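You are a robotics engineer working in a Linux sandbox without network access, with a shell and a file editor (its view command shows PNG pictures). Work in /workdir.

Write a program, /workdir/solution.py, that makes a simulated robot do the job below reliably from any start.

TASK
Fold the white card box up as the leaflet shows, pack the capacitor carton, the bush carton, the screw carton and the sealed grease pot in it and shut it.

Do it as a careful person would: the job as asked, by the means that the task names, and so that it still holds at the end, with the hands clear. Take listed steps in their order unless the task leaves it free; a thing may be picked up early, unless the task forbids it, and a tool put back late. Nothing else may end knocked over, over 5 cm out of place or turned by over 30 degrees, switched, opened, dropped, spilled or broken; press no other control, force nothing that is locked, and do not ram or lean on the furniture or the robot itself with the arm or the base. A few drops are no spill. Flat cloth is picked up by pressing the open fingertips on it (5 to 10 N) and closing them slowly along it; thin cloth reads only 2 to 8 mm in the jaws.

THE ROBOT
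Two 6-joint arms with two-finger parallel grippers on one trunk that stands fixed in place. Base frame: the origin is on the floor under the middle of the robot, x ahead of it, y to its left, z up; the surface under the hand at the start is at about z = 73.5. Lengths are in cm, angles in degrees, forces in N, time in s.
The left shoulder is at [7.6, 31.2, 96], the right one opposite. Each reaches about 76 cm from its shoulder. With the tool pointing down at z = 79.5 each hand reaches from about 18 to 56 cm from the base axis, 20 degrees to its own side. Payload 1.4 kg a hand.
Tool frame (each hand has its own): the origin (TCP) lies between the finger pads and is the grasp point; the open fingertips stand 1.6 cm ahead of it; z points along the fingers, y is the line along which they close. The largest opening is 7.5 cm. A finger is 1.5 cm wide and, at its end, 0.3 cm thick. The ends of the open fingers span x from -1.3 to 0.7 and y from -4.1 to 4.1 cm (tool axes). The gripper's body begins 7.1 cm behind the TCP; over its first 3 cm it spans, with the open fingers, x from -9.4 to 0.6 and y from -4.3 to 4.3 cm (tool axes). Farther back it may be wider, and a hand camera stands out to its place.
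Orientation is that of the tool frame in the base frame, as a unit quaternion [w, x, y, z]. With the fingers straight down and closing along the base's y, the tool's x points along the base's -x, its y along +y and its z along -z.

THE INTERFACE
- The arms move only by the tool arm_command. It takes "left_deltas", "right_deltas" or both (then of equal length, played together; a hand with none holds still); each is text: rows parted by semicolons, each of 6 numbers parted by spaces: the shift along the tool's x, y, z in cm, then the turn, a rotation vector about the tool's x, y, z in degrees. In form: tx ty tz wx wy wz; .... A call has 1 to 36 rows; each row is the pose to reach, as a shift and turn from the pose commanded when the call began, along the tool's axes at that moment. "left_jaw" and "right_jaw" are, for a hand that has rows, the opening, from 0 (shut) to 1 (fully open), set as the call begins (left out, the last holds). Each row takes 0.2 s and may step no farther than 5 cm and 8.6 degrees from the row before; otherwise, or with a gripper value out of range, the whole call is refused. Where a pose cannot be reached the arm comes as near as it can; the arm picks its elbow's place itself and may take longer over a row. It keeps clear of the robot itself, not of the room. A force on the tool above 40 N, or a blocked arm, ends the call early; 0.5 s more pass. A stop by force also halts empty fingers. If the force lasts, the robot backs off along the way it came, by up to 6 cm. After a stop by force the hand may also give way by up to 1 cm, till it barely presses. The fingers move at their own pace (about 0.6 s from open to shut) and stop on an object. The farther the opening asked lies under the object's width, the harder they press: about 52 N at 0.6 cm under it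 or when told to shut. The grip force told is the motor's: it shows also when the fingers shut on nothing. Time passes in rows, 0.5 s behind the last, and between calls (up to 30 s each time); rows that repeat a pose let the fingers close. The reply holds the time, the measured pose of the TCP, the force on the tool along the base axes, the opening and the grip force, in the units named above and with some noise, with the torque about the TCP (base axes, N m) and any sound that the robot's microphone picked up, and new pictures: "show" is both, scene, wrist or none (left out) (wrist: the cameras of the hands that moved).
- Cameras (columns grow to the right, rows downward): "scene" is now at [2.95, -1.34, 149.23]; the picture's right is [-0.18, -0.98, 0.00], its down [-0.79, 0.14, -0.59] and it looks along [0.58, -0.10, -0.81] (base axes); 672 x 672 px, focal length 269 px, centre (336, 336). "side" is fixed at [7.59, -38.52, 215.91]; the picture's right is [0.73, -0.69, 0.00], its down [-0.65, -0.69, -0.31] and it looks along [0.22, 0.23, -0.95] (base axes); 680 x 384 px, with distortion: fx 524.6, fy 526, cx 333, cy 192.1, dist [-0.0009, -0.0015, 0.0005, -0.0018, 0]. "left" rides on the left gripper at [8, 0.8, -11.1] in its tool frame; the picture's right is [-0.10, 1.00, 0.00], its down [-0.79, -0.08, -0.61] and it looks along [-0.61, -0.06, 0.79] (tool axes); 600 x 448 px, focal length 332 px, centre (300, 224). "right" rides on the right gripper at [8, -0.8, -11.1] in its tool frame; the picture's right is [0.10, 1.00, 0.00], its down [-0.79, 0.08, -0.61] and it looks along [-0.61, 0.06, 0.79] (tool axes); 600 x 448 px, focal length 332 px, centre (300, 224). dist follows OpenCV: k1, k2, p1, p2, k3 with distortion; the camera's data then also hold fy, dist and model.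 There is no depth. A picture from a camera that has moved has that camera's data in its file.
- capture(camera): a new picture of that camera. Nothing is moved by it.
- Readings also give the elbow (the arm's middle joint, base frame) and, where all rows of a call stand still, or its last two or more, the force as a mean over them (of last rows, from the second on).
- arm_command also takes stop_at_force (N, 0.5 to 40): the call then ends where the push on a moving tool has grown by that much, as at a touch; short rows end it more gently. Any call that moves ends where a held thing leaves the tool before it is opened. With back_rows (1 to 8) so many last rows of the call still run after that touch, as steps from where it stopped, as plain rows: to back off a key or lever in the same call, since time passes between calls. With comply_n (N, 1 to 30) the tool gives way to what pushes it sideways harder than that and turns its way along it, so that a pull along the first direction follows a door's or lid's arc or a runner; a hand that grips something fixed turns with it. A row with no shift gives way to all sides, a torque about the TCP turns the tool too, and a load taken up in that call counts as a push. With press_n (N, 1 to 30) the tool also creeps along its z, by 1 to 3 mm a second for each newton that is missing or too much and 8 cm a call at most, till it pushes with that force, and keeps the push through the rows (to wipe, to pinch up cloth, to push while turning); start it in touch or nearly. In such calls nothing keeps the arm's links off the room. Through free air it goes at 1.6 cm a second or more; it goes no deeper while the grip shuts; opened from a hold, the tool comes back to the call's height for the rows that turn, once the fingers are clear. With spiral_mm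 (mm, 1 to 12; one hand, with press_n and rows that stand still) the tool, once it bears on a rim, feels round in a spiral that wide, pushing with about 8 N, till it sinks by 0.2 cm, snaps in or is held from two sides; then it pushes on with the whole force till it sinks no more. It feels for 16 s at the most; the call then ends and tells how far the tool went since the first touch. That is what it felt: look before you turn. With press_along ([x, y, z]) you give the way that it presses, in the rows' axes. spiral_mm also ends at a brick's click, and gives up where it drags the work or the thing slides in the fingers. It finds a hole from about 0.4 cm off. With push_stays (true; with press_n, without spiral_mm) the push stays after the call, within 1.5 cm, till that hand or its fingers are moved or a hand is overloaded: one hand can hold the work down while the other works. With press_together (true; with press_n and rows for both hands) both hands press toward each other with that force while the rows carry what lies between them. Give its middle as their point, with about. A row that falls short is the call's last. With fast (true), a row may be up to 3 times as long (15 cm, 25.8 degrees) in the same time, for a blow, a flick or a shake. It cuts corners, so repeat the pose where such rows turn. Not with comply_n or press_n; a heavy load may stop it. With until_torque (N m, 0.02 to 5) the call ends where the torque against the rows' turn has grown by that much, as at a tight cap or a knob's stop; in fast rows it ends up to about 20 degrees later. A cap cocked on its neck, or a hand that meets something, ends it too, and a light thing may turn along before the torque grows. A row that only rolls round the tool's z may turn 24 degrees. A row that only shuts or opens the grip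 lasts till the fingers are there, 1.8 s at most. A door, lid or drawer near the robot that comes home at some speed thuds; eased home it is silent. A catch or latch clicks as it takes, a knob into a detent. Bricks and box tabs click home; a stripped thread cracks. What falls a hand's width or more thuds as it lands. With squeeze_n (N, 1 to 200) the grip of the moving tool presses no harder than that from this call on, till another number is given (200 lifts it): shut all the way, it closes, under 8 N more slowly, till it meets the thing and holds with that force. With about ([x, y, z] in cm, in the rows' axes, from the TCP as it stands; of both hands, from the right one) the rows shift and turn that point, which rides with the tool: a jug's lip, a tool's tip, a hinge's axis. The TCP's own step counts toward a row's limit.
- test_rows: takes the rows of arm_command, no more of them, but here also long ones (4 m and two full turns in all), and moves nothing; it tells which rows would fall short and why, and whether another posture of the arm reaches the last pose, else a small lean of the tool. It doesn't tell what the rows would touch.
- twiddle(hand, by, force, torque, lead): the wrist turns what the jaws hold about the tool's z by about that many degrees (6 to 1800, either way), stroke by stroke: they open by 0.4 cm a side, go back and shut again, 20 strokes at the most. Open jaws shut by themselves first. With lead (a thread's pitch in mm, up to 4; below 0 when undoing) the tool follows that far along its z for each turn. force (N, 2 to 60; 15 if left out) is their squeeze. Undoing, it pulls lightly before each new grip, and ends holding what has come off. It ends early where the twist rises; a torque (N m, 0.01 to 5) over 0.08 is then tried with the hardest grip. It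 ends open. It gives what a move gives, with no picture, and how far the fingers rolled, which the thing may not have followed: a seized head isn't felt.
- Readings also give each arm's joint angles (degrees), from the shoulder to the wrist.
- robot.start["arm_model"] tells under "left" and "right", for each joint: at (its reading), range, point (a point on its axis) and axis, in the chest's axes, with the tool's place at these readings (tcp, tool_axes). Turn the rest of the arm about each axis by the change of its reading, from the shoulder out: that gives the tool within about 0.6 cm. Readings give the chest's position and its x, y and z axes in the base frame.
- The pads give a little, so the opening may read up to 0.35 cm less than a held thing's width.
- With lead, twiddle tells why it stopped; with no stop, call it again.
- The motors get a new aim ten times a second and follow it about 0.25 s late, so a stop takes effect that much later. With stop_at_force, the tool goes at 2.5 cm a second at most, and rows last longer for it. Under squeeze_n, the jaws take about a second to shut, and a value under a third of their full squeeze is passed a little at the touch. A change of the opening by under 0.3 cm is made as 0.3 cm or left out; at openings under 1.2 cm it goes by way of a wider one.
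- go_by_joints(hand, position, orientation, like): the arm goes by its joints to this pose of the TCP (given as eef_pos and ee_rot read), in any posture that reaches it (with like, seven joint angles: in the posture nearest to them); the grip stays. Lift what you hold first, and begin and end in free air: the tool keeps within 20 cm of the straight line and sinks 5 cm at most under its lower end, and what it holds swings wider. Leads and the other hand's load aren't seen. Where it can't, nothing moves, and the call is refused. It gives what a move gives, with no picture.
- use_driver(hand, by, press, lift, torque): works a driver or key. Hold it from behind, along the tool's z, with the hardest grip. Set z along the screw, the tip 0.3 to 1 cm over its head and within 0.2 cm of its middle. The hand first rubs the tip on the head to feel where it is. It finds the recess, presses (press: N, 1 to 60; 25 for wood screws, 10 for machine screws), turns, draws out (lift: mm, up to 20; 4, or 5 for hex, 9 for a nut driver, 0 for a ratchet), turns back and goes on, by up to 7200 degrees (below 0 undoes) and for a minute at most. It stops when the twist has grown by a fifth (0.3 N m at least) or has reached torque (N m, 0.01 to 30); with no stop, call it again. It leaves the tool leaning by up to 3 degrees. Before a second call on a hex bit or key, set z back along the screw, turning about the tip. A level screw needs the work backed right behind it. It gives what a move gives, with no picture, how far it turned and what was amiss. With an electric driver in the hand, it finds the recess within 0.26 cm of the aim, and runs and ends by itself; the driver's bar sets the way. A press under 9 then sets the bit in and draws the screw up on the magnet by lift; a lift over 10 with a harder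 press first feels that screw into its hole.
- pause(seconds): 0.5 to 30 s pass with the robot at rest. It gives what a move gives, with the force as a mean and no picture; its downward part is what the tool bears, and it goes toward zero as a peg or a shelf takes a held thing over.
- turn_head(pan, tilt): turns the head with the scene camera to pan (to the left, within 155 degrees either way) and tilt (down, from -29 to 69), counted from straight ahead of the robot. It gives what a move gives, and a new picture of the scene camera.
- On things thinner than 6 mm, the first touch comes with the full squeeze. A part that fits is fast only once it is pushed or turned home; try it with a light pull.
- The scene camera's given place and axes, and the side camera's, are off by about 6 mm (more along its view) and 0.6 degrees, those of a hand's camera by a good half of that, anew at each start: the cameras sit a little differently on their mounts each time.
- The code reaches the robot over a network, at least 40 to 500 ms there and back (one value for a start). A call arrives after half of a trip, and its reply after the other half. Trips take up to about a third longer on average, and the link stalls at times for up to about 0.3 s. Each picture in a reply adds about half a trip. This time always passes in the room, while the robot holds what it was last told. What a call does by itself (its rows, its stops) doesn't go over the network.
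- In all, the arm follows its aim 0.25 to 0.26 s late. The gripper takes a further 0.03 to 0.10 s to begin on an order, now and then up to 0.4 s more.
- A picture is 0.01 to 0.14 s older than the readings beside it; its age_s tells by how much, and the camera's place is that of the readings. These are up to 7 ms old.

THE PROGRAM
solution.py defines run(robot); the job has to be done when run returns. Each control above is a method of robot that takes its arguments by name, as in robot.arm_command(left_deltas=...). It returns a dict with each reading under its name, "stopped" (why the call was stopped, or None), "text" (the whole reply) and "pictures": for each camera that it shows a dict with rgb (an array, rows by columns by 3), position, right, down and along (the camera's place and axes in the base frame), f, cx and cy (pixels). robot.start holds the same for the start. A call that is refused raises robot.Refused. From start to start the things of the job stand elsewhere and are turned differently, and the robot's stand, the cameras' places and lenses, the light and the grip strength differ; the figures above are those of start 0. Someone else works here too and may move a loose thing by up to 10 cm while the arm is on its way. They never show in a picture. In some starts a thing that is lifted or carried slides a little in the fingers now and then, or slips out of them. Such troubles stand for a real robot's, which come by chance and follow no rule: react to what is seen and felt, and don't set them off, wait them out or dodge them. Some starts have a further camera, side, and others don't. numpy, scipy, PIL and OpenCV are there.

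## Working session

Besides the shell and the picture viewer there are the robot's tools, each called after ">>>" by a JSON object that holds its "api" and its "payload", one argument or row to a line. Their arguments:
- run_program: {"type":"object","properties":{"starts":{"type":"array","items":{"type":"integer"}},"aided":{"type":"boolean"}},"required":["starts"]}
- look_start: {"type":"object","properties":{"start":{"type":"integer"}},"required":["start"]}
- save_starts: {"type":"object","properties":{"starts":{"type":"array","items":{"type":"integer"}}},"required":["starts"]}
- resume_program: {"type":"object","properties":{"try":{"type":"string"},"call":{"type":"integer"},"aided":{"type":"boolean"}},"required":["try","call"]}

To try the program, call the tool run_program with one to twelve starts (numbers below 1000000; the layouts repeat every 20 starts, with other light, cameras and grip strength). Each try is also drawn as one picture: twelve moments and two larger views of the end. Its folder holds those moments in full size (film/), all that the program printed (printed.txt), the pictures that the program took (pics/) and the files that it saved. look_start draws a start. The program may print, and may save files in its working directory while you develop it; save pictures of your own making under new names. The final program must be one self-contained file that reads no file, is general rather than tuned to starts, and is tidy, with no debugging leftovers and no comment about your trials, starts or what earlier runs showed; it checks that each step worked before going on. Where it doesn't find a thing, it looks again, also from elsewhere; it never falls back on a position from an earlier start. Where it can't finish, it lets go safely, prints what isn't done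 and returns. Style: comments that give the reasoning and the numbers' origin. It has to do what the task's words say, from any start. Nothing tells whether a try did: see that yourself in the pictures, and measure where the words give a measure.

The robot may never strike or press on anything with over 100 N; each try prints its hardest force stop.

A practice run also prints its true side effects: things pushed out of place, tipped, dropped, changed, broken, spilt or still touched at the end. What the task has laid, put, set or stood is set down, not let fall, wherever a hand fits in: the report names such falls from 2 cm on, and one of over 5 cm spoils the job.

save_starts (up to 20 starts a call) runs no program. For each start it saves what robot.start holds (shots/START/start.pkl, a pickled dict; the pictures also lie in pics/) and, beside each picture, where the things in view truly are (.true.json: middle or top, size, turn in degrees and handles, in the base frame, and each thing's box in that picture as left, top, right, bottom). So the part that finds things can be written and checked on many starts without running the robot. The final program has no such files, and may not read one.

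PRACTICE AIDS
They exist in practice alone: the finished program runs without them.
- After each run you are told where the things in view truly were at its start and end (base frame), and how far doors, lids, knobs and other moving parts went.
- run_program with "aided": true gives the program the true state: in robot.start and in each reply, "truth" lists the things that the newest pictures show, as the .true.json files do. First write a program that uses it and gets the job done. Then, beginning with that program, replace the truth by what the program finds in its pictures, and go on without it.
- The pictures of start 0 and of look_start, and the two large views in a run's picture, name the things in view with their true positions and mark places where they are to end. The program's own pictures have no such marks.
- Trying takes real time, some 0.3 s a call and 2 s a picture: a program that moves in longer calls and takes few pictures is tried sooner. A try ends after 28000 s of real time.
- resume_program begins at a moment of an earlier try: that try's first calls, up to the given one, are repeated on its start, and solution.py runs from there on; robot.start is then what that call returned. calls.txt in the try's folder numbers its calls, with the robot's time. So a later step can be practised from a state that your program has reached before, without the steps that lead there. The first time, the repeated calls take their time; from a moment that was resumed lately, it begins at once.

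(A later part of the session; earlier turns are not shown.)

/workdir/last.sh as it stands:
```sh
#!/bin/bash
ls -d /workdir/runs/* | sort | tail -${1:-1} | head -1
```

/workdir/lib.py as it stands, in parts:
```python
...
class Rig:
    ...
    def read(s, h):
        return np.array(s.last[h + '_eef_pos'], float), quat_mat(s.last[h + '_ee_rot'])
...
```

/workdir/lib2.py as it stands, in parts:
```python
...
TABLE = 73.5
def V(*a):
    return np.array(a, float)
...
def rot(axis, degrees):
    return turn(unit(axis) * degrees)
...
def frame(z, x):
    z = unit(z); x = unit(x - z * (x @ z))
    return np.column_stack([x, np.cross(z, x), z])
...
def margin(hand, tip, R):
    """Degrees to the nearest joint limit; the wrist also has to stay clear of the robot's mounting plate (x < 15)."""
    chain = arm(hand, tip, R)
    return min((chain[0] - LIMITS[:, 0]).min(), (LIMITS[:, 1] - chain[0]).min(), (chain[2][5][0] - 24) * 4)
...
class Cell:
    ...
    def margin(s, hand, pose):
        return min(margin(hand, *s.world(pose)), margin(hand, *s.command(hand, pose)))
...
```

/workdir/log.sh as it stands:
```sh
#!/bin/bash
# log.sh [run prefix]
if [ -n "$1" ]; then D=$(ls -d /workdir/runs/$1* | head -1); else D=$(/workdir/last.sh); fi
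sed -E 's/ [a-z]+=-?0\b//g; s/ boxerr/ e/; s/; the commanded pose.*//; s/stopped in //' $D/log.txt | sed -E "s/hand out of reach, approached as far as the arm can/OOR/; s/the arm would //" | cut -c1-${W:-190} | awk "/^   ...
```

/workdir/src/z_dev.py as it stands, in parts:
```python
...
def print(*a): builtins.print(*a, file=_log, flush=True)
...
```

```bash
cd /workdir && cat src/e_cell.py
```

```text
HINGES = NAMES[1:]
BOX, FOLDS = slice(0, 3), slice(3, 3 + len(HINGES))
JOINTS = {h: slice(FOLDS.stop + 9 * i, FOLDS.stop + 9 * i + 6) for i, h in enumerate(HANDS)}
MOUNT = {h: slice(JOINTS[h].stop, JOINTS[h].stop + 3) for h in HANDS}
OPEN = 7.5
CORNER = V(.7, 0, 1.3) - TIP
class Pose:
    """Where the point between the fingertips is to be (box frame), and the force with which the hand is to push at a point."""
    def __init__(s, tip, R, push=V(0, 0, 0), at=None):
        s.tip, s.R, s.push, s.at = tip, R, push, tip if at is None else at
class Cell:
    def __init__(s, robot):
        s.robot, s.last = robot, robot.start
        s.aim = {h: s.reading(h) for h in HANDS}
        s.x = np.zeros(MOUNT['right'].stop)
        spread = np.full(len(s.x), .05)
        for h in HANDS:
            spread[JOINTS[h]], spread[MOUNT[h]] = (.7, .7, 1, 2, 2, 2.5), .35
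        s.P = np.diag(spread ** 2)
        s.shift = {h: np.zeros(3) for h in HANDS}
        s.seen, s.clicks = {}, 0
    def call(s, name, **arguments):
        reply = getattr(s.robot, name)(**arguments)
        if 'left_eef_pos' in reply:
            s.last = reply
        s.clicks += sum(line.count('click') for line in reply['text'].split('\n') if line.startswith('heard'))
        return reply
    def reading(s, hand):
        w, x, y, z = s.last[hand + '_ee_rot']
        R = Rotation.from_quat([x, y, z, w]).as_matrix()
        return V(*s.last[hand + '_eef_pos']) + R @ TIP, R
    def box(s, x=None):
        x = s.x if x is None else x
        return V(x[0], x[1], TABLE), rot(Z, x[2])
    def fold(s, name):
        return s.x[FOLDS][HINGES.index(name)]
    def spread(s, name):
        return np.sqrt(np.diag(s.P)[FOLDS][HINGES.index(name)])
    def expect(s, name, angle, spread):
        i = FOLDS.start + HINGES.index(name)
        s.x[i], s.P[i], s.P[:, i] = angle, 0, 0
        s.P[i, i] = spread ** 2
    def loosen(s, cm, degrees, folds=0):
        s.P[BOX, BOX] += np.diag(V(cm, cm, degrees) ** 2)
        s.P[FOLDS, FOLDS] += np.diag((folds * (abs(s.x[FOLDS]) > 3)) ** 2.)
    def pose(s, hand):
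        """The hand's true pose in the box frame."""
        tip, R = s.reading(hand); o, B = s.box()
        tip, R = bent(arm(hand, tip, R), tip, R, s.x[JOINTS[hand]])
        return Pose(B.T @ (tip - o), B.T @ R)
    def gap(s, hand):
        return s.last[hand + '_opening']
    def force(s, hand):
        return s.box()[1].T @ V(*s.last[hand + '_ft_force'])
    def world(s, pose):
        o, B = s.box()
        return o + B @ pose.tip, B @ pose.R
    def command(s, hand, pose):
        """What the readings have to be asked for, so that the hand stands at the pose and pushes as it says."""
        o, B = s.box(); tip, R = s.world(pose)
        chain = arm(hand, tip, R)
        give = np.degrees(torques(chain, B @ pose.push, o + B @ pose.at) / STIFFNESS)
        return bent(chain, tip, R, give - s.x[JOINTS[hand]])
    def margin(s, hand, pose):
        return min(margin(hand, *s.world(pose)), margin(hand, *s.command(hand, pose)))
    def drive(s, hand, targets, step=3.0, swing=7.0, gap=None, **options):
        """Straight moves through targets given as readings. Tells whether the hand went all the way."""
        rows = []; tip, R = s.aim[hand]
        for to_tip, to_R in targets:
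            w = turn_between(R, to_R)
            n = int(max(np.linalg.norm(to_tip - tip) / step, np.linalg.norm(w) / swing)) + 1
            rows += [(tip + (to_tip - tip) * i / n, R @ turn(w * i / n)) for i in range(1, n + 1)]
            tip, R = to_tip, to_R
        if gap is not None:
            options[hand + '_jaw'] = float(np.clip(gap / OPEN, 0, 1))
        for first in range(0, len(rows), 36):
            tip, R = s.aim[hand]; part = rows[first:first + 36]
            options[hand + '_deltas'] = '; '.join(
                ' '.join('%.3f' % v for v in (*(R.T @ (t - Q @ TIP - tip) + TIP), *turn_between(R, Q))) for t, Q in part)
            reply = s.call('arm_command', **options)
            s.aim[hand] = part[-1]
            if reply['stopped'] or 'out of reach' in reply['text']:
                if reply['stopped'] or np.linalg.norm(s.reading(hand)[0] - s.aim[hand][0]) > 4:
                    s.aim[hand] = s.reading(hand)
                return False
        return True
    def move(s, hand, *poses, **options):
        return s.drive(hand, [s.command(hand, p) for p in poses], **options)
    def follow(s, hand, pose, push, gap=None, rows=2, load=1, **options):
        """One step against a springy load. The wrist gives by about 1 cm for 2.5 N, so the hand's lag tells the push for the next step."""
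        s.move(hand, *[Pose(pose.tip, pose.R, push)] * rows, gap=gap, step=1, **options)
        return np.clip(push + 2 * load * (pose.tip - s.pose(hand).tip), -14, 14)
    def travel(s, hand, pose, height=14, **options):
        """Up, across with the last joint kept within its range, and down."""
        (t0, R0), (t1, R1) = s.aim[hand], s.command(hand, pose)
        a, b = (V(t[0], t[1], max(t[2], TABLE + height)) for t in (t0, t1))
        roll0, roll1 = (arm(hand, t, R)[0][5] for t, R in (s.reading(hand), (t1, R1)))
        way = [(a, R0)]
        steps = int(max(np.linalg.norm(b - a) / 10, abs(roll1 - roll0) / 30)) + 1
        for f in np.arange(1, steps) / steps:
            t = a + (b - a) * f
            way.append((t, rolled(hand, t, unit(R0[:, 2] * (1 - f) + R1[:, 2] * f), roll0 + (roll1 - roll0) * f)))
        done = s.drive(hand, [(t, eased(hand, t, R)) for t, R in way + [(b, R1)]] + [(t1, R1)], **options)
        s.settle(hand)
        if not done and np.linalg.norm(s.reading(hand)[0] - t1) > 1.5:
            raise Trouble('the %s hand cannot get to where it is needed' % hand)
    def picture(s, camera):
        return Picture(s.call('capture', camera=camera)['pictures'][camera])
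    def settle(s, hand):
        """In free air the arm rests within 2 mm of its aim, so more than that is what a stop has left over."""
        (t0, R0), (t1, R1) = s.aim[hand], s.reading(hand)
        if np.linalg.norm(t1 - t0) > .3 or np.linalg.norm(turn_between(R0, R1)) > .9:
            s.aim[hand] = t1, R1
    def hide_fingers(s, hand, pic):
        tip, R = s.reading(hand); lens, axes = R.T @ (pic.pos - tip) + s.shift[hand], R.T @ pic.axes
        solids = [[(x, side * (s.gap(hand) / 2 + y), z) for z, flare, thick in pair for x in (flare, .7) for y in (0, thick)]
                  for side in (-1, 1) for pair in zip(FINGER, FINGER[1:])]
        for solid in solids + [[(x, y, z) for x in (-9.4, .7) for y in (-6, 6) for z in (-6.8, -12)]]:
            pic.hide((np.array(solid) - TIP - lens) @ axes)
    def match(s, hand, pic, pressing=False):
        """Fits the card's edges in a picture of the hand's camera, starting from the present estimate."""
        tip, R = s.reading(hand); chain = arm(hand, tip, R)
        lens, axes = R.T @ (pic.pos - tip) + s.shift[hand], R.T @ pic.axes
        L = np.linalg.cholesky(s.P + 1e-9 * np.eye(len(s.x)))
        play = V(.3, 1, 1, 1.5, 1.5, 1) if pressing else V(.15, .15, .2, .3, .3, .3)
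        def scene(z):
            x = s.x + L @ z[6:]; o, B = s.box(x)
            t, Q = bent(chain, tip, R, x[JOINTS[hand]] + play * z[:6])
            return B.T @ (t + Q @ lens - o), B.T @ Q @ turn(x[MOUNT[hand]]) @ axes, dict(zip(HINGES, x[FOLDS]))
        z, C, seen = fit(pic, scene, 6 + len(s.x))
        good, due = np.sum(list(seen.values()), 0)
        return dict(x=s.x + L @ z[6:], P=L @ C[6:, 6:] @ L.T, seen=seen, good=good, share=good / max(due, 55), view=scene(z))
    def look(s, hand, fold=None, guesses=(), pic=None):
        """Updates the estimate from a picture. Where the edges aren't as expected, the card may have slid or a fold be elsewhere."""
        s.settle(hand)
        pic = pic or s.picture(hand)
        s.hide_fingers(hand, pic)
        shows = lambda m: fold is None or m['seen'][fold][0] >= max(8, .45 * m['seen'][fold][1])
        best = s.match(hand, pic); kept = s.x.copy(), s.P.copy()
        s.loosen(2.5, 6, 5)
        for guess in (None, None, *guesses):
            if best['share'] > .75 and shows(best):
                break
            if guess is not None:
                s.expect(fold, guess, 10)
            other = s.match(hand, pic)
            if other['good'] + 30 * shows(other) > 1.05 * best['good'] + 30 * shows(best):
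                best = other
        found = best['share'] > .55
        s.x, s.P = (best['x'], best['P']) if found else kept
        s.seen = best['seen']; s.debug(pic, best['view'])
        return found and shows(best) and (fold is None or s.spread(fold) < 3.5)
    def upright(s, hand, tip, lean=V(0, 0, 0), roll=0):
        """The pose at a point with the last joint at roll, leaning so many degrees toward a level direction if it can."""
        o, B = s.box(); at = o + B @ tip
        return Pose(tip, B.T @ eased(hand, at, rolled(hand, at, B @ turn(np.cross(Z, lean)) @ -Z, roll)))
    def measure(s, hand, fold, expected, guesses=range(0, 101, 20)):
        """Measures a fold after work on it: from where the hand is and, if that isn't clear, from two more places."""
        s.expect(fold, expected, 10); s.loosen(.5, 1.5)
        for roll in (None, 0, 50):
            if roll is not None:
                R, t = panel_poses(dict(zip(HINGES, s.x[FOLDS])))[fold]
                middle = R @ V(*PANELS[fold]['outline'].mean(0), 0) + t
                s.travel(hand, s.upright(hand, middle * (.8, 1, 0) + Z * 10, roll=roll), height=10, gap=OPEN)
                s.expect(fold, s.fold(fold), 10)
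            if s.look(hand, fold, guesses):
                return True
        return False
    def debug(s, *a):
        pass
    def find_fingers(s, hand, pic):
        """Corrects the camera's place on the hand by where it sees the open fingertips."""
        tip, R = s.reading(hand); lens, axes = R.T @ (pic.pos - tip), R.T @ pic.axes
        corners = [CORNER + Y * side * (s.gap(hand) / 2 + .08) for side in (-1, 1)]
        pixels = [find_tip(pic, pic.pixels((c - lens) @ axes)) for c in corners]
        if any(p is None for p in pixels):
            return False
        rays = [unit(axes @ V(*((p - pic.c) / pic.f), 1)) for p in pixels]
        across = [np.eye(3) - np.outer(r, r) for r in rays]
        shift = np.linalg.solve(sum(across) + .005 * np.eye(3), sum(A @ (c - lens) for A, c in zip(across, corners)))
        if np.linalg.norm(shift) > 1.5:
            return False
        s.shift[hand] = shift
        return True
```

```bash
cd /workdir && cat src/f_place.py src/g_pinch.py
```

```text
def press(cell, hand, pose, force):
    """Lowers the fingertips on the card. The height is known to 2 mm only, so the sink is set by the force that is read."""
    cell.move(hand, Pose(pose.tip, pose.R, -Z * 4), Pose(pose.tip, pose.R, -Z * (force - 5)), step=.6)
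    for _ in range(4):
        error = force - cell.force(hand)[2]
        if abs(error) < 4:
            break
        pose = Pose(pose.tip - Z * np.clip(error * .03, -.4, .4), pose.R)
        cell.move(hand, Pose(pose.tip, pose.R, -Z * (force - 5)))
    return pose
def drag(cell, goal, hand='right'):
    """Slides the flat card under the fingertips, without turning it."""
    pose = cell.upright(hand, Z * T)
    cell.travel(hand, Pose(pose.tip + 2 * Z, pose.R), height=10, gap=0)
    pose = press(cell, hand, pose, 14)
    start, at = cell.x[BOX].copy(), cell.pose(hand).tip
    way = cell.box()[1].T @ V(*(goal - start)[:2], 0); push = unit(way) * 3
    for f in np.r_[np.linspace(0, 1, int(np.linalg.norm(way) / 4) + 2)[1:], 1, 1]:
        tip = V(*(at + f * way)[:2], pose.tip[2])
        push = cell.follow(hand, Pose(tip, pose.R), V(*push[:2], -9), load=.6)
        pose = Pose(tip - Z * np.clip((14 - cell.force(hand)[2]) * .02, -.3, .3), pose.R)
        print(cell.n, 'drag', push, cell.pose(hand).tip - at, cell.force(hand))
        if f == 1 and np.linalg.norm((cell.pose(hand).tip - at - way)[:2]) < .6:
            break
    end = cell.pose(hand).tip
    cell.move(hand, Pose(V(*end[:2], pose.tip[2]), pose.R, -Z * 6), Pose(end + 3 * Z, pose.R), step=1)
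    cell.x[:2] += (cell.box()[1] @ (end - at))[:2]
    cell.loosen(1, 4)
def wall_grip(cell, hand, wall, height=0, angle=None):
    """The poses in which a hand can take a standing side wall by the middle of its edge, the fingertips 3.2 cm from its crease."""
    crease, out, _ = CREASES[wall]; axis = np.cross(out, Z); angle = angle or cell.fold(wall)
    up = rot(axis, angle) @ out
    return [Pose(crease - Z * T / 2 + up * (3.2 + height), frame(-up + slant * axis, side * axis)) for side in (1, -1) for slant in (0, -.3, .3)]
def carry(cell, goal, hand='right'):
    """Takes a standing side wall and slides the card by it."""
    start = cell.x[BOX].copy(); error = goal - start; error[2] = (error[2] + 180) % 360 - 180
    def room(option):
        rooms = []
        for cell.x[BOX] in (start + error, start):
            rooms.append(cell.margin(hand, wall_grip(cell, hand, option[0])[option[1]]))
        return min(*rooms, 15) - 3 * (option[1] % 3 > 0)
    wall, k = max([(w, k) for w in ('far', 'near') if cell.fold(w) > 55 for k in range(6)], key=room)
    cell.travel(hand, wall_grip(cell, hand, wall, 4.5)[k], height=9, gap=4, squeeze_n=20)
    cell.loosen(.2, .5); cell.look(hand)
    start = cell.x[BOX].copy(); error = goal - start; error[2] = (error[2] + 180) % 360 - 180
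    grip = wall_grip(cell, hand, wall)[k]
    cell.move(hand, grip, step=1.5)
    cell.move(hand, *[grip] * 4, gap=0)
    print(cell.n, 'carry', wall, k, cell.gap(hand), cell.force(hand))
    way = []
    for f, lift in ((0, .5), (.5, .5), (1, .5), (1, 0)):
        cell.x[BOX] = start + f * error
        way.append(cell.command(hand, Pose(grip.tip + Z * lift, grip.R)))
    cell.drive(hand, way, step=1.5, swing=4)
    cell.move(hand, *[grip] * 4, wall_grip(cell, hand, wall, 4.5)[k], gap=3, step=1.5)
    cell.loosen(.5, 1.5); cell.expect(wall, cell.fold(wall), 3)
def place(cell, goal):
    start = cell.x[BOX].copy()
    (carry if max(cell.fold('far'), cell.fold('near')) > 55 else drag)(cell, goal)
    cell.travel('right', cell.upright('right', V(4, 2, 12)), height=10, gap=OPEN)
    ok = cell.look('right')
    print(cell.n, 'place', goal - start, 'left', goal - cell.x[BOX], ok, cell.state())
LEAN, PRESS = 36, 22
def spring_back(peak):
    return max(0, .6 * (peak - 15))
class Pinch:
    def __init__(s, cell, hand, name):
        s.cell, s.hand, s.name = cell, hand, name
        s.crease, s.out, s.length = CREASES[name]
        s.axis = np.cross(s.out, Z)
        s.inside, s.sink = 2, 0
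        options = []
        for side in (1, -1):
            for slant in range(-20, 31, 5):
                s.R = frame(-Z - side * np.tan(np.radians(slant)) * s.axis, side * s.axis)
                room = min(cell.margin(hand, s.pose(lean, gap, PRESS)) for lean, gap in ((0, OPEN), (LEAN, 6), (LEAN, 2)))
                options.append((min(room, 20) - .3 * abs(slant - 10), side, slant, s.R))
        best = max(options, key=lambda o: o[0]); s.R = best[3]
    def pose(s, lean, gap, press=0, height=0):
        at = s.crease - s.out * (s.inside + .3) + Z * (height - s.sink * press / PRESS); Q = rot(s.axis, lean)
        return Pose(at + Q @ s.out * (gap / 2 + .3), Q @ s.R, -press * (Z + .25 * s.out), at)
    def tilt(s, pose):
        y = pose.R[:, 1]
        return np.degrees(np.arcsin(y[2] * np.sign(y @ s.out)))
    def move(s, *poses, **options):
        return s.cell.move(s.hand, *poses, **options)
    def share(s):
        """0 with all of the load on the inner finger, 1 with all on the outer one"""
        c, h = s.cell, s.hand
        torque = c.box()[1].T @ V(*c.last[h + '_wrist_torque']) @ s.axis
        return .5 + 100 * torque / max(c.force(h)[2], 8) / c.gap(h)
    def press(s, lean, gap):
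        s.sink = 0
        s.move(*[s.pose(lean, gap, 0, 1.5)] * 2, gap=gap)
        s.move(s.pose(lean, gap, 5), s.pose(lean, gap, PRESS), step=.6)
        for _ in range(4):
            error = 27 - s.cell.force(s.hand)[2]
            if abs(error) < 3:
                break
            s.sink += np.clip(error * .03, -.4, .4)
            s.move(s.pose(lean, gap, PRESS))
        s.say('down a=%.1f sink %.2f' % (s.inside, s.sink))
    def release(s, lean, peak):
        gaps = np.linspace(s.cell.gap(s.hand), OPEN, 4)
        way = [s.pose(lean, g, 8) for g in gaps] + [s.pose(lean, OPEN, 0, 3.5), s.pose(0, OPEN, 0, 7)]
        if not 25 < spring_back(peak) < 60:
            way.append(Pose(s.crease - 8 * s.out + 7 * Z, s.R))
        s.move(*way, gap=OPEN)
    def first_stroke(s, squeeze, lean=LEAN):
        c, h = s.cell, s.hand
        s.inside = 1.0; gap = min(s.inside + s.length + .7, OPEN); level = 0
        s.press(level, gap)
        for _ in range(5):
            if s.share() > .35:
                break
            level -= .9
            s.move(s.pose(level, gap, PRESS))
        s.say('level %.1f' % level)
        s.inside -= .4; gap -= .7
        s.move(*[s.pose(level, gap, PRESS)] * 4, gap=gap - 1.3, squeeze_n=squeeze); s.say('shut')
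        gap = c.gap(h)
        s.move(s.pose(level + lean / 2, gap - .1, PRESS), s.pose(level + lean + 2, gap - .4, PRESS), swing=5); s.say('lean')
        s.release(lean, lean)
        return lean
    def path(s, angle, rise):
        """lean and gap with the panel at that angle and its edge so far up the outer finger"""
        if angle >= 90 + LEAN:
            return LEAN, (s.inside * sin(angle) + T / 2 * (1 + cos(angle))) / sin(angle - LEAN)
        d = V(s.inside + s.length * cos(angle) + T / 2 * sin(angle), s.length * sin(angle) - T / 2 * (1 + cos(angle)))
        reach = np.linalg.norm(d)
        return np.degrees(np.arctan2(d[1], d[0]) - np.arcsin(min(1, rise / reach))), np.sqrt(max(reach ** 2 - rise ** 2, 0))
    def stroke(s, goal):
        c, h, L = s.cell, s.hand, s.length
        start = c.fold(s.name)
        s.inside = min(OPEN - (.8 if start < 50 else 1.1) - L * cos(start), L + .5)
        rise = min(L * sin(start) - T, L - s.inside * sin(LEAN))
        end = start
        while end < goal and s.path(end + 2, rise)[0] < LEAN + 1.5 and (end < 130 or s.inside > L - 1):
            end += 2
        lean, gap = s.path(start, rise)
        s.press(0, OPEN)
        s.move(*[s.pose(lean, gap, PRESS)] * 3, gap=gap - .5, squeeze_n=15); s.say('shut rise %.1f' % rise)
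        angles = np.r_[np.linspace(start, min(end, 126), int((min(end, 126) - start) / 25) + 2), np.arange(end, 128, -8)[::-1]]
        for a, b in zip(angles, angles[1:]):
            way = [s.path(t, rise) for t in np.linspace(a, b, 4)[1:]]
            lean, gap = way[-1]
            if b > 128:
                s.sink += np.clip((27 - c.force(h)[2]) * .025, -.2, .25)
            for _ in range(2):
                done = s.move(*[s.pose(l, g, PRESS) for l, g in way], gap=gap - (.5 if b < 110 else .3), squeeze_n=15 if b < 110 else 25)
                if done or 'left the tool' not in (c.last['stopped'] or ''):
                    break
                way = way[-1:] * 3
            if not done:
                end = b
                break
        s.release(lean, end)
        return end
    def say(s, t, v=None):
        c, h = s.cell, s.hand
        def d(p):
            y = p.R[:, 1] * np.sign(p.R[:, 1] @ s.out); q = p.tip - y * c.gap(h) / 2 - s.crease
            return '%.1f z%.1f th%.0f' % (-q @ s.out, q[2], s.tilt(p))
        f = c.force(h)
        if v: print(c.n, t, c.state())
        elif VERBOSE: print(c.n, t, '|', d(c.pose(h)), '| F %.0f %.0f sh %.1f' % (f @ s.out, f[2], s.share()), 'g', c.gap(h), round(c.last[h + '_gripper_force']))
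def pinch_up(cell, hand, name, enough, goal=174):
    pinch = Pinch(cell, hand, name)
    squeeze = 20
    for stroke in range(11):
        angle = cell.fold(name)
        if angle >= enough:
            return
        cell.travel(hand, pinch.pose(0, OPEN, 0, 7), height=7, gap=OPEN)
        if stroke == 0:
            cell.loosen(.3, 1); cell.look(hand)
        if angle < 7:
            peak = pinch.first_stroke(squeeze); squeeze = min(squeeze + 4, 28)
        else:
            peak = pinch.stroke(goal)
        expected = max(angle, spring_back(peak))
        if name == 'inner':
            expected = max(angle, expected - 6); cell.expect('top', 2, 2); cell.expect('front', 0, 1)
        cell.measure(hand, name, expected)
    raise Trouble('the %s panel does not stay up' % name)
```

```bash
cd /workdir && cat src/h_ears.py src/i_front.py src/z_dev.py exp/cal.py exp/p4.py exp/q1.py exp/q3.py
```

```text
def pin(cell, hand, pose, force=22):
    """Holds the card down on the table with the shut fingers."""
    cell.travel(hand, Pose(pose.tip + 2.5 * Z, pose.R), gap=0)
    press(cell, hand, pose, force)
    print(cell.n, 'pin', hand, cell.force(hand), cell.pose(hand).tip)
def unpin(cell, hand, pose):
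    cell.move(hand, Pose(pose.tip, pose.R, -Z * 4), Pose(pose.tip + Z * 2, pose.R), step=.8)
def fold_ear(cell, hand, wall, end):
    name = wall + ' ' + end
    out, along = CREASES[wall][1], (-Y if end == 'front' else Y)
    gap, slant, first = (4, .36, -24) if end == 'front' else (6, 0, -38)
    R = frame(-Z + slant * along, -along)
    def pose(finger, angle, radius, height, hinge=9.4):
        tip = out * (hinge - radius * sin(angle) - finger * gap / 2) + along * (8.33 + radius * cos(angle) + slant * max(3.5 - height, 0)) + Z * height
        o, B = cell.box()
        return Pose(tip, B.T @ eased(hand, o + B @ tip, B @ R))
    cell.travel(hand, pose(1, first, 5.4, 7.5), height=8, gap=gap, squeeze_n=15)
    cell.loosen(.2, .5); cell.look(hand)
    if cell.fold(name) < 45:
        cell.move(hand, pose(1, first, 5.4, 1.1), *[pose(1, a, 4.6 - a / 200, 1.1) for a in np.linspace(0, 105, 10)],
                  pose(1, 90, 4.4, 1.5), pose(1, 50, 4.6, 2), pose(1, 40, 4.8, 7.5), step=1.5)
    gap = 6; last = pose(-1, 135, 4, 2.6, 9.15)
    cell.move(hand, pose(-1, 18, 4.6, 7.5, 9.7), *[pose(-1, a, 4.2, 2.6, 9.7) for a in range(18, 110, 18)], last, gap=gap, step=2)
    cell.move(hand, *[last] * 5, gap=1.4 if end == 'front' else 1.1)
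    cell.move(hand, *[last] * 4, pose(-1, 135, 4, 5.5, 9.15), pose(-1, 100, 3, 8, 9.15), gap=gap)
    cell.expect(wall, cell.fold(wall), 4); cell.expect(name, 88, 8)
def fold_ears(cell):
    pins = [(Pose(V(2, -7.2, T), frame(-Z + .5 * Y, X)), [('near', 'back'), ('far', 'back')]),
            (Pose(V(3, -18, T), frame(-Z + .9 * Y, X)), [('near', 'front'), ('far', 'front')])]
    for pose, ears in pins:
        cell.travel('right', cell.upright('right', V(0, 14, 10)), height=10)
        pin(cell, 'left', pose, 20)
        for wall, end in ears:
            fold_ear(cell, 'right', wall, end)
        cell.travel('right', cell.upright('right', V(0, 14, 10)), height=10)
        unpin(cell, 'left', pose)
    cell.travel('left', cell.upright('left', V(5, -38, 16)))
    for wall in ('near', 'far'):
        for end in ('back', 'front'):
            cell.measure('right', wall + ' ' + end, cell.fold(wall + ' ' + end))
def square_wall(cell, wall, hand='right'):
    """A crease rests anywhere within 3.5 degrees of its set, so a wall that was last pushed upright stays 7 degrees steeper."""
    k = max(range(6), key=lambda k: min(cell.margin(hand, wall_grip(cell, hand, wall, angle=91)[k]), 15) - 3 * (k % 3 > 0))
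    cell.travel(hand, wall_grip(cell, hand, wall, 4.5, 86)[k], height=9, gap=4, squeeze_n=15)
    grip = wall_grip(cell, hand, wall, angle=91)[k]
    cell.move(hand, grip, step=1.5)
    cell.move(hand, *[grip] * 4, gap=0)
    cell.move(hand, *[grip] * 4, wall_grip(cell, hand, wall, 4.5, 86)[k], gap=3.5, step=1.5)
    cell.loosen(.3, 1); cell.expect(wall, 83, 3)
def strip(front, top, inner, along=5.19):
    """The point so far down the inner wall, on its outer face, with the three folds at these angles."""
    point = V(0, -8.65, T / 2)
    for length, angle in ((5.32, front), (.67, front + top), (along, front + top + inner)):
        point = point + length * V(0, -cos(angle), sin(angle))
    return point - T / 2 * V(0, sin(angle), cos(angle))
def leaning(lead, lean, gap=0):
    """The leading finger's tip at a point, the hand leaning outward."""
    return Pose(lead + 2 * X - V(0, cos(lean), sin(lean)) * gap / 2, rot(X, lean) @ frame(-Z - .5 * X, X))
def say(cell, t, hand='left'):
    cell.picture(hand); p = cell.pose(hand); y = p.R[:, 1] * np.sign(p.R[1, 1])
    print(cell.n, t, 'lead', (p.tip + y * cell.gap(hand) / 2)[1:], 'trail', (p.tip - y * cell.gap(hand) / 2)[1:], cell.force(hand).round(), round(cell.last['left_gripper_force']),
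          ' '.join('%s %.0f' % (short(n), cell.true.get(n, -1)) for n in ('front', 'top', 'inner', 'near', 'far', 'near front', 'far front')))
    cell.keep()
def raise_front(cell):
    hand = 'left'
    def holding(front, slope, along=2.2):
        return leaning(strip(front, 3, slope - front - 3, along) + T / 2 * V(0, sin(slope), cos(slope)), 90 - slope)
    cell.travel(hand, holding(0, cell.fold('inner'), 8), gap=2.4, squeeze_n=30)
    cell.loosen(.2, .5); cell.look(hand); say(cell, 'hover')
    hook = cell.fold('inner')
    cell.move(hand, holding(0, hook, 6.5), holding(0, hook), step=1.5)
    cell.move(hand, *[holding(0, hook)] * 5, gap=0); say(cell, 'grasp')
    push = V(0, 0, 3)
    for front in (12, 24, 36, 48, 58, 66, 73, 73):
        pose = holding(front, min(hook + front, 88))
        push = cell.follow(hand, pose, push)
        if front in (24, 48, 73): say(cell, '%d %s %.0f' % (front, push.round(), cell.margin(hand, pose)))
    cell.move(hand, holding(58, 88), *[holding(36, 85)] * 3, step=1); say(cell, 'back')
    cell.move(hand, *[holding(36, 85)] * 3, holding(36, 85, 8), gap=3); cell.settle(hand); say(cell, 'let go')
def roll_front(cell):
    hand = 'left'; push = V(0, 1, 0)
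    def go(pose, gap=None, tries=3, **options):
        nonlocal push
        for _ in range(tries):
            push = cell.follow(hand, pose, push, gap, **options)
            if np.linalg.norm((cell.pose(hand).tip - pose.tip)[1:]) < .25:
                break
    cell.move(hand, leaning(V(0, -18, 11), 30, 5.3), *[leaning(V(0, -16.5, 6.8), 40, 5.3)] * 2, gap=5.3, squeeze_n=30); say(cell, 'open')
    for state, lean in (((38, 4, 54), 40), ((52, 6, 62), 40), ((64, 7, 68), 33), ((72, 7, 73), 25)):
        go(leaning(strip(*state, 3.6), lean, 5.3), tries=2)
    say(cell, '%s %s' % (state, push.round()))
    for front, top, hook, lean, clear in ((74, 8, 90, 16, .6), (75, 9, 102, 9, .4), (76, 10, 114, 4, .4), (80, 10, 126, 2, .3), (85, 12, 138, 0, .1), (88, 25, 152, 0, .1)):
        lead = strip(front, top, hook - top, min(hook / 24, 4.3))
        gap = ((lead[1] + 8.65) * sin(front) + (lead[2] - T / 2) * cos(front) + T / 2) / sin(front + lean) + clear
        go(leaning(lead, lean, gap), gap); say(cell, '%d %d gap %.1f %s' % (front, hook, gap, push.round()))
        if cell.force(hand)[2] > 30: raise Trouble('jam')
    last = leaning(V(0, -7.85, 2), 0, .95)
    for _ in range(3):
        cell.move(hand, *[last] * 4, gap=0, squeeze_n=40); say(cell, 'shut')
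        if cell.gap(hand) < 1.1:
            break
    cell.move(hand, *[last] * 4, gap=1.25); cell.settle(hand); cell.move(hand, last, last); say(cell, 'eased')
def press_home(cell, pinned):
    hold = leaning(V(0, -7.85, 2), 0, .95)
    for n, a in (('front', 90), ('top', 60), ('inner', 180), ('near', 88), ('far', 88), ('near front', 90), ('far front', 90)):
        cell.expect(n, a, 1)
    unpin(cell, 'right', pinned)
    R = frame(-Z - .3 * Y + .3 * X, -Y); at = V(-7, -8.8, 6)
    cell.move('right', Pose(pinned.tip + 8 * Z, pinned.R), Pose(V(-7, 3, 10), frame(-Z - .4 * Y, X - Y)), Pose(V(-7.3, 2, 10), R)); cell.settle('right')
    cell.move('right', Pose(at + 2 * Z, R)); cell.loosen(.3, .7); print(cell.look('right'), cell.state())
    cell.move('right', Pose(at, R), step=.7)
    press(cell, 'right', Pose(at - .3 * Z, R), 28); print(cell.pose('right').tip, cell.force('right'))
    before = cell.clicks
    for _ in range(4):
        cell.move('left', *[hold] * 4, gap=0, squeeze_n=10); say(cell, 'squeeze')
        cell.move('left', *[hold] * 4, gap=1.3, squeeze_n=30); say(cell, 'ease')
        if cell.clicks >= before + 2:
            break
    cell.move('right', Pose(at, R, -4 * Z), Pose(at + 3 * Z, R), Pose(at + V(0, 12, 6), R))
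    cell.move('left', *[hold] * 3, gap=3); say(cell, 'open')
import pickle, builtins, os
np.set_printoptions(precision=2, suppress=True, linewidth=200)
_log = open('log.txt', 'w')
def print(*a): builtins.print(*a, file=_log, flush=True)
TRUE = {'left side': 'far', 'right side': 'near', 'left front ear': 'far front', 'left back ear': 'far back', 'right front ear': 'near front', 'right back ear': 'near back',
        'front wall': 'front', 'wall top': 'top', 'inner wall': 'inner', 'back wall': 'back', 'lid': 'lid', 'left lid wing': 'far wing', 'right lid wing': 'near wing'}
short = lambda n: ''.join(w[0] for w in n.split()) if ' ' in n else n
_Cell = Cell
class Cell(_Cell):
    def __init__(s, robot):
        _Cell.__init__(s, robot); s.n = 0; s.true = {}; s.tbox = None; s.things = {}; s.note(robot.start); s.rec = []
    def note(s, o):
        t = o.get('truth')
        if isinstance(t, dict): t = t.get('things', t)
        for x in t or []:
            n = x['name'].replace('white card box', '').strip(); s.things[n] = x
            if n == '': s.tbox = V(*x['centre'][:2], x['yaw'])
            if 'now' in x: s.true[TRUE.get(n, 'flap' if 'flap' in n else n)] = x['now']
        if 'inner' in [TRUE.get(x['name'].replace('white card box', '').strip()) for x in t or []]: s.true['inner'] += s.true.get('top', 0)
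    def call(s, name, **a):
        o = _Cell.call(s, name, **a); s.n += 1; s.note(o)
        extra = [l[:150] for l in o['text'].split('\n') if any(k in l for k in ('reach', 'sound', 'heard', 'click', 'thud'))]
        if extra or o.get('stopped'): print('   !', s.n, (o.get('stopped') or '')[:90], extra)
        if 'passed its limit' in (o.get('stopped') or '') and 'stop_at_force' not in a:
            s.stops = getattr(s, 'stops', 0) + 1
            if s.stops > getattr(s, 'allow', 1): raise SystemExit
        return o
    def debug(s, pic, scene):
        im = pic.rgb.copy(); im[..., 2][pic.free == 0] = 110; f = find_edges(pic, *scene, 4)
        if f is not None:
            for p, e in zip(f[2], abs(f[4]).min(1)): cv2.circle(im, tuple(int(v) for v in np.round(p)), 1, (0, 255, 0) if e < 1.5 else (255, 0, 0), -1)
        cv2.putText(im, str(s.n), (5, 440), 0, .8, (0, 255, 255), 2)
        cv2.imwrite('v%03d.jpg' % s.n, im[..., ::-1])
    def look(s, hand, fold=None, guesses=(), pic=None):
        pic = pic or s.picture(hand)
        pickle.dump(dict(hand=hand, fold=fold, guesses=guesses, x=s.x, P=s.P, shift=s.shift, true=s.true, tbox=s.tbox, last={k: v for k, v in s.last.items() if k not in ('pictures', 'truth')},
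                         pic=dict(rgb=cv2.imencode('.png', pic.rgb)[1], f=pic.f, cx=pic.c[0] + .5, cy=pic.c[1] + .5, position=pic.pos, right=pic.axes[:, 0], down=pic.axes[:, 1], along=pic.axes[:, 2])), open('s%03d.pkl' % s.n, 'wb'))
        p = _Cell.look(s, hand, fold, guesses, pic); s.keep()
        return p
    def measure(s, hand, fold, *a, **k):
        n = s.n; ok = _Cell.measure(s, hand, fold, *a, **k)
        print(s.n, fold, 'ok' if ok else 'UNSURE', '+%d' % (s.n - n), s.seen[fold], '%.1f' % s.spread(fold), s.state(fold))
        return ok
    def keep(s):
        pickle.dump((s.x, s.P, s.shift, s.aim), open('k%03d.pkl' % s.n, 'wb'))
    def load(s):
        s.x, s.P, s.shift, s.aim = pickle.loads(KEPT); s.n = RESUME
    def state(s, only=None):
        out = ['%s %.0f/%s' % (short(n), s.fold(n), '%.0f' % s.true[n] if n in s.true else '?') for n in HINGES if n == only or abs(s.fold(n) - s.true.get(n, s.fold(n))) > 3 or not only and abs(s.fold(n)) > 1.5]
        e = s.x[BOX] - s.tbox if s.tbox is not None else s.x[BOX].copy(); e[2] = (e[2] + 180) % 360 - 180
        return '[%s] boxerr %.1f %.1f %.1f m%d' % (' '.join(out), *e, sum(g for g, _ in s.seen.values()))
    def from_truth(s):
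        s.x[BOX] = s.tbox; s.loosen(.1, .3)
        for n, a in s.true.items():
            if n in HINGES: s.expect(n, a, 1 if abs(a) > 1 else .05)
VERBOSE = False
def calibrate(c, h, at=V(5, 2, 10)):
    for roll in (0, 40, -40):
        c.travel(h, c.upright(h, at, roll=roll), gap=OPEN); pic = c.picture(h); ok = c.find_fingers(h, pic); c.look(h, pic=pic)
        print(c.n, 'cal', h, ok, c.shift[h], c.x[JOINTS[h]], c.state())
        if ok: break
def run(robot):
    c = Cell(robot); c.from_truth(); c.allow = 3; c.x[2] %= 360
    calibrate(c, 'right')
    place(c, V(42.5, -20, c.x[2]))
    c.travel('right', c.upright('right', V(0, 25, 12)))
    calibrate(c, 'left', V(3, -6, 10))
    c.travel('left', c.upright('left', V(5, -38, 16)))
    pinch_up(c, 'right', 'far', 82, 162)
    place(c, V(44, -18, 165))
    pinch_up(c, 'right', 'near', 82, 162)
    place(c, V(42, -20, 180)); c.keep()
    fold_ears(c); print(c.state())
    pinch_up(c, 'right', 'inner', 44, 98)
    square_wall(c, 'far'); square_wall(c, 'near')
    c.travel('right', c.upright('right', V(0, 4, 10))); c.loosen(.3, 1); c.look('right'); print(c.state())
    pinned = Pose(V(3.3, 2, T), frame(-Z - .42 * Y, X))
    pin(c, 'right', pinned); c.keep()
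    raise_front(c)
    roll_front(c)
    press_home(c, pinned)
    c.travel('left', c.upright('left', V(5, -38, 16))); c.keep()
import re
def test(c, hand, *poses):
    tip, R = c.aim[hand]; rows = []
    for pose in poses:
        t, Q = c.command(hand, pose)
        rows.append(' '.join('%.3f' % v for v in (*(R.T @ (t - Q @ TIP - tip) + TIP), *turn_between(R, Q))))
    return c.robot.test_rows(**{hand + '_deltas': '; '.join(rows)})['text']
def run(robot):
    c = Cell(robot); c.load(); c.allow = 6
    p = c.pose('left')
    c.move('left', p, p, p, p, p, p, gap=1.15, squeeze_n=30); say(c, 'clamp')
    c.move('right', Pose(V(3.3, 1.5, 2), c.pose('right').R), step=1)
    c.travel('right', Pose(V(-6.8, 2, 10), frame(-Z - .4 * Y, X - Y)), height=9)
    ridge = Pose(V(-7.3, -8.55, 6), frame(-Z - .3 * Y + .3 * X, -Y))
    c.move('right', Pose(V(-7.3, 2, 10), ridge.R), Pose(ridge.tip + V(0, 1, 1.5), ridge.R)); c.settle('right'); say(c, 'over', 'right')
    c.move('right', Pose(ridge.tip + Z, ridge.R), Pose(ridge.tip, ridge.R, -4 * Z), step=.6)
    for force in (10, 18, 25):
        ok = c.move('right', *[Pose(ridge.tip - Z * force / 60, ridge.R, -Z * force)] * 2); print(c.pose('right').tip, c.force('right')); say(c, 'press')
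        if not ok or c.pose('right').tip[2] < 4: break
    for gap, n in ((.8, 9), (0, 16), (0, 30), (1.3, 30), (0, 9)):
        c.move('left', p, p, p, p, p, gap=gap, squeeze_n=n); print(c.pose('right').tip, c.force('right')); say(c, 'squeeze %s %s' % (gap, n))
    c.move('right', Pose(ridge.tip + 3 * Z, ridge.R)); say(c, 'off')
    c.move('left', p, p, p, gap=3); say(c, 'open')
def run(robot):
    c = Cell(robot); c.load(); c.allow = 3
    pinned = Pose(V(3.3, 2, T), frame(-Z - .42 * Y, X))
    raise_front(c)
    roll_front(c)
    press_home(c, pinned)
    c.travel('left', c.upright('left', V(5, -38, 16)))
    c.travel('right', c.upright('right', V(3, 2, 12)), gap=OPEN); c.loosen(1, 3); c.expect('top', 83, 1); print(c.look('right'), c.state()); c.keep()
```

```bash
cd /workdir && W=200 ./log.sh 068_start8 | head -40; echo ----; W=200 ./log.sh 070_start8 | head -60; ls runs/068_start8 runs/070_start8 | head -80
```

```text
321 clamp lead [-8.3   1.12] trail [-9.46  1.13] [ 1. -1.  0.] 3 front 90 top 56 inner 176 near 88 far 88 nf 90 ff -1
325 over lead [-7.52  7.51] trail [-7.52  7.51] [12.  2.  1.] 3 front 90 top 56 inner 176 near 88 far 88 nf 90 ff 90
[-7.35 -8.37  5.8 ] [-7.26  1.89 14.1 ]
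328 press lead [-8.33  1.1 ] trail [-9.47  1.11] [ 2. -2.  2.] 2 front 90 top 58 inner 177 near 88 far 88 nf 90 ff 90
[-7.29 -8.35  5.52] [-1.2   3.47 21.1 ]
330 press lead [-8.37  1.1 ] trail [-9.49  1.11] [-1. -1.  2.] 1 front 90 top 70 inner 178 near 88 far 88 nf 90 ff 90
[-7.1  -8.36  5.24] [-5.06  5.25 29.2 ]
332 press lead [-8.38  1.1 ] trail [-9.52  1.11] [ 1. -1.  1.] 1 front 90 top 70 inner 178 near 88 far 88 nf 90 ff 90
[-7.07 -8.32  5.2 ] [-3.05  5.11 27.4 ]
334 squeeze 0.8 9 lead [-8.51  1.07] trail [-9.45  1.08] [-2.  1.  1.] 9 front 90 top 76 inner 180 near 89 far 89 nf 90 ff 90
[-7.08 -8.33  5.17] [-2.55  5.23 26.7 ]
336 squeeze 0 16 lead [-8.55  1.06] trail [-9.47  1.07] [-2.  4.  1.] 14 front 90 top 78 inner 180 near 89 far 89 nf 90 ff 90
[-7.08 -8.34  5.16] [-2.49  6.63 27.3 ]
338 squeeze 0 30 lead [-8.59  1.07] trail [-9.47  1.08] [-3.  4.  0.] 30 front 90 top 78 inner 180 near 89 far 89 nf 90 ff 90
   ! 339  ['heard: click, click']
[-7.05 -8.39  5.13] [-2.53  4.53 26.7 ]
340 squeeze 1.3 30 lead [-8.45  0.95] trail [-9.74  0.96] [-3.  3.  0.] 0 front 90 top 83 inner 179 near 89 far 89 nf 90 ff 90
[-7.04 -8.39  5.11] [-2.72  4.12 27.  ]
342 squeeze 0 9 lead [-8.64  0.93] trail [-9.58  0.94] [-3.  4.  1.] 9 front 90 top 84 inner 180 near 89 far 89 nf 90 ff 90
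344 off lead [-8.57  1.02] trail [-9.51  1.03] [ 4. -5.  1.] 8 front 90 top 84 inner 180 near 89 far 89 nf 90 ff 90
346 open lead [-7.51  1.04] trail [-10.54   1.08] [ 4. -5.  0.] 0 front 90 top 83 inner 179 near 89 far 89 nf 90 ff 90
----
269 hover lead [-17.92   7.76] trail [-19.93   6.44] [-0.  1.  3.] 0 front -0 top 1 inner 55 near 83 far 86 nf 91 ff 88
272 grasp lead [-15.81   2.04] trail [-16.01   1.91] [ 1. -1.  1.] 33 front 1 top 1 inner 56 near 83 far 86 nf 91 ff 88
275 24 [1. 0. 2.] 49 lead [-14.39   4.97] trail [-14.63   4.93] [ 2. -4. -3.] 32 front 27 top 2 inner 54 near 83 far 86 nf 91 ff 88
278 48 [1. 0. 2.] 46 lead [-12.65   6.91] trail [-12.89   6.9 ] [-2. -2. -4.] 32 front 50 top 1 inner 39 near 83 far 86 nf 91 ff 88
282 73 [1. 2. 3.] 38 lead [-10.76   7.96] trail [-11.     7.96] [ 1. -7. -5.] 33 front 70 top -2 inner 20 near 83 far 86 nf 91 ff 88
284 73 [2. 3. 3.] 38 lead [-10.44   8.06] trail [-10.68   8.05] [ 2. -7. -4.] 33 front 72 top -2 inner 17 near 83 far 86 nf 91 ff 88
286 back lead [-13.87   5.75] trail [-14.11   5.73] [-3.  4. -0.] 33 front 36 top 0 inner 51 near 83 far 86 nf 91 ff 88
288 let go lead [-12.57  11.75] trail [-15.59  11.48] [ 1. -1. -4.] 0 front 35 top 0 inner 50 near 83 far 86 nf 91 ff 88
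290 open lead [-16.37   7.05] trail [-20.46   3.62] [ 1. -0.  1.] 0 front 35 top 0 inner 50 near 83 far 86 nf 91 ff 88
296 (72, 7, 73) [ 1.  1. -1.] lead [-7.24  7.86] trail [-12.05   5.58] [ 2. -5.  2.] 0 front 78 top 4 inner 76 near 83 far 86 nf 91 ff 88
298 74 90 gap 4.6 [ 1.  1. -1.] lead [-6.57  7.2 ] trail [-10.91   5.91] [ 2. -4.  2.] 0 front 81 top 6 inner 85 near 83 far 86 nf 91 ff 88
300 75 102 gap 4.9 [ 1.  0. -1.] lead [-5.65  6.45] trail [-10.41   5.62] [ 3. -6.  3.] 0 front 88 top 6 inner 92 near 83 far 86 nf 91 ff 89
303 76 114 gap 4.7 [ 2. -1. -2.] lead [-5.45  5.49] trail [-10.26   5.11] [-2.  2.  4.] 0 front 90 top 8 inner 106 near 83 far 86 nf 91 ff 90
305 80 126 gap 4.2 [ 2. -1. -2.] lead [-5.59  4.49] trail [-9.92  4.33] [ 2. -6.  5.] 0 front 90 top 10 inner 121 near 83 far 86 nf 91 ff 90
309 85 138 gap 3.4 [ 2. -1. -4.] lead [-5.71  3.48] trail [-9.06  3.47] [-1.  2.  8.] 2 front 90 top 15 inner 133 near 84 far 86 nf 90 ff 90
   ! 312 row 1 (left hand): the held thing left the tool
313 88 152 gap 2.7 [ 3. -1. -7.] lead [-6.37  2.65] trail [-9.02  2.66] [ 0. -2.  2.] 2 front 90 top 27 inner 150 near 86 far 86 nf 90 ff 90
315 shut lead [-7.71  2.54] trail [-9.1   2.55] [ 2. -2.  7.] 28 front 90 top 45 inner 170 near 87 far 87 nf 90 ff 90
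317 shut lead [-8.14  2.44] trail [-8.97  2.45] [-2.  3.  5.] 38 front 91 top 57 inner 179 near 88 far 88 nf 90 ff 90
320 eased lead [-7.7  2.1] trail [-8.98  2.1 ] [-2.  3.  6.] 2 front 90 top 53 inner 173 near 88 far 88 nf 90 ff 90
   ! 322  ['right OOR: row 15 (row 15: joint 4 at its end (1 is at the shoulder); short by 0.2 cm and 4.0 degrees)']
False [front 90/90 top 60/53 inner 180/173 near 88/88 nf 90/90 nb 89/89 far 88/88 ff 90/90 fb 91/90] e 0.2 0.1 -0.5 m16
   ! 326 row 8 (left hand): the held thing left the tool
[-6.58 -9.09  5.11] [ 2.3  -0.14 28.  ]
329 squeeze lead [-8.    2.08] trail [-8.88  2.09] [ 3. -6.  1.] 18 front 90 top 64 inner 180 near 88 far 88 nf 90 ff 90
331 ease lead [-7.62  2.04] trail [-8.91  2.04] [-2.  6. -0.] 1 front 90 top 64 inner 174 near 88 far 88 nf 90 ff 90
333 squeeze lead [-7.99  2.06] trail [-8.89  2.07] [-4.  5.  0.] 6 front 90 top 64 inner 180 near 88 far 88 nf 90 ff 90
335 ease lead [-7.59  2.1 ] trail [-8.93  2.1 ] [ 2. -3.  0.] 2 front 90 top 64 inner 173 near 88 far 88 nf 90 ff 90
337 squeeze lead [-8.    2.07] trail [-8.85  2.08] [-4.  7.  3.] 32 front 90 top 64 inner 180 near 88 far 88 nf 90 ff 90
339 ease lead [-7.6   2.12] trail [-8.88  2.12] [ 3. -6.  1.] 2 front 90 top 64 inner 174 near 88 far 88 nf 90 ff 90
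341 squeeze lead [-7.94  2.08] trail [-8.82  2.08] [-2.  3.  1.] 14 front 90 top 64 inner 180 near 88 far 88 nf 90 ff 90
343 ease lead [-7.55  2.05] trail [-8.86  2.05] [-3.  5.  1.] 0 front 90 top 64 inner 174 near 88 far 88 nf 90 ff 90
   ! 344  ['right OOR: row 6 (row 6: joint 4 at its end (1 is at the shoulder); short by 2.5 cm and 0.0 degrees)']
346 open lead [-6.53  2.15] trail [-9.56  2.12] [ 1. -3.  0.] 0 front 88 top 50 inner 153 near 88 far 88 nf 89 ff 89
   ! 347  ['left OOR: row 3 (row 3: meet the other arm; short by 0.8 cm and 0.0 degrees)']
runs/068_start8:
calls.txt
film
film.png
k321.pkl
k325.pkl
k328.pkl
k330.pkl
k332.pkl
k334.pkl
k336.pkl
k338.pkl
k340.pkl
k342.pkl
k344.pkl
k346.pkl
log.txt
pics
printed.txt
solution.py

runs/070_start8:
calls.txt
film
film.png
k268.pkl
k269.pkl
k272.pkl
k275.pkl
k278.pkl
k282.pkl
k284.pkl
k286.pkl
k288.pkl
k290.pkl
k296.pkl
k298.pkl
k300.pkl
k303.pkl
k305.pkl
k309.pkl
k313.pkl
k315.pkl
k317.pkl
k320.pkl
k324.pkl
k329.pkl
k331.pkl
k333.pkl
k335.pkl
k337.pkl
k339.pkl
k341.pkl
k343.pkl
k346.pkl
log.txt
pics
printed.txt
s268.pkl
s324.pkl
solution.py
v268.jpg
v324.jpg
```

View /workdir/start0/pics/000_scene.png

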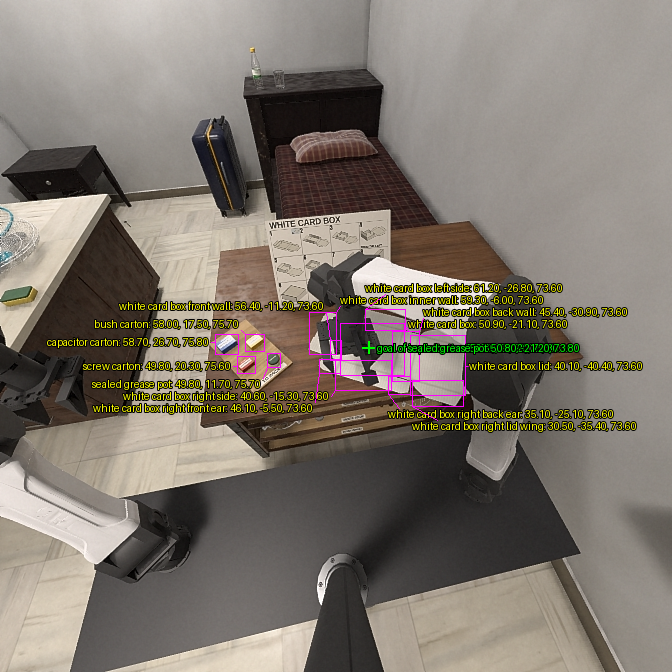

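```bash
cd /workdir
cat > tmp/m1.py <<'E'
exec(open('lib2.py').read())
o=V(42,-20,TABLE); 
for yaw in (172,180,188):
  B=rot(Z,yaw)
  def m(h,tip,R): return round(margin(h,o+B@tip,B@R))
  for lx in (0,.15,.3):
    R=frame(-Z-.75*Y-lx*X,-Y)
    print(yaw,lx,[m('right',V(x,y,z),R) for x,y,z in ((-5.5,-9.2,5.8),(-5.5,-9.2,8.5),(-5.5,2,10),(-4,-9.2,5.8),(-5.5,4,12))], m('right',V(-5.5,3,10),frame(-Z-.5*Y-lx*X,X-Y)))
E
python3 tmp/m1.py
```

```text
172 0 [11, 11, 31, 11, 35] 35
172 0.15 [11, 11, 31, 11, 35] 48
172 0.3 [11, 11, 31, 11, 35] 61
180 0 [20, 20, 33, 20, 27] 28
180 0.15 [20, 20, 40, 20, 39] 41
180 0.3 [20, 20, 40, 19, 43] 55
188 0 [29, 29, 24, 29, 18] 20
188 0.15 [29, 29, 37, 29, 30] 34
188 0.3 [29, 29, 48, 29, 42] 48
```

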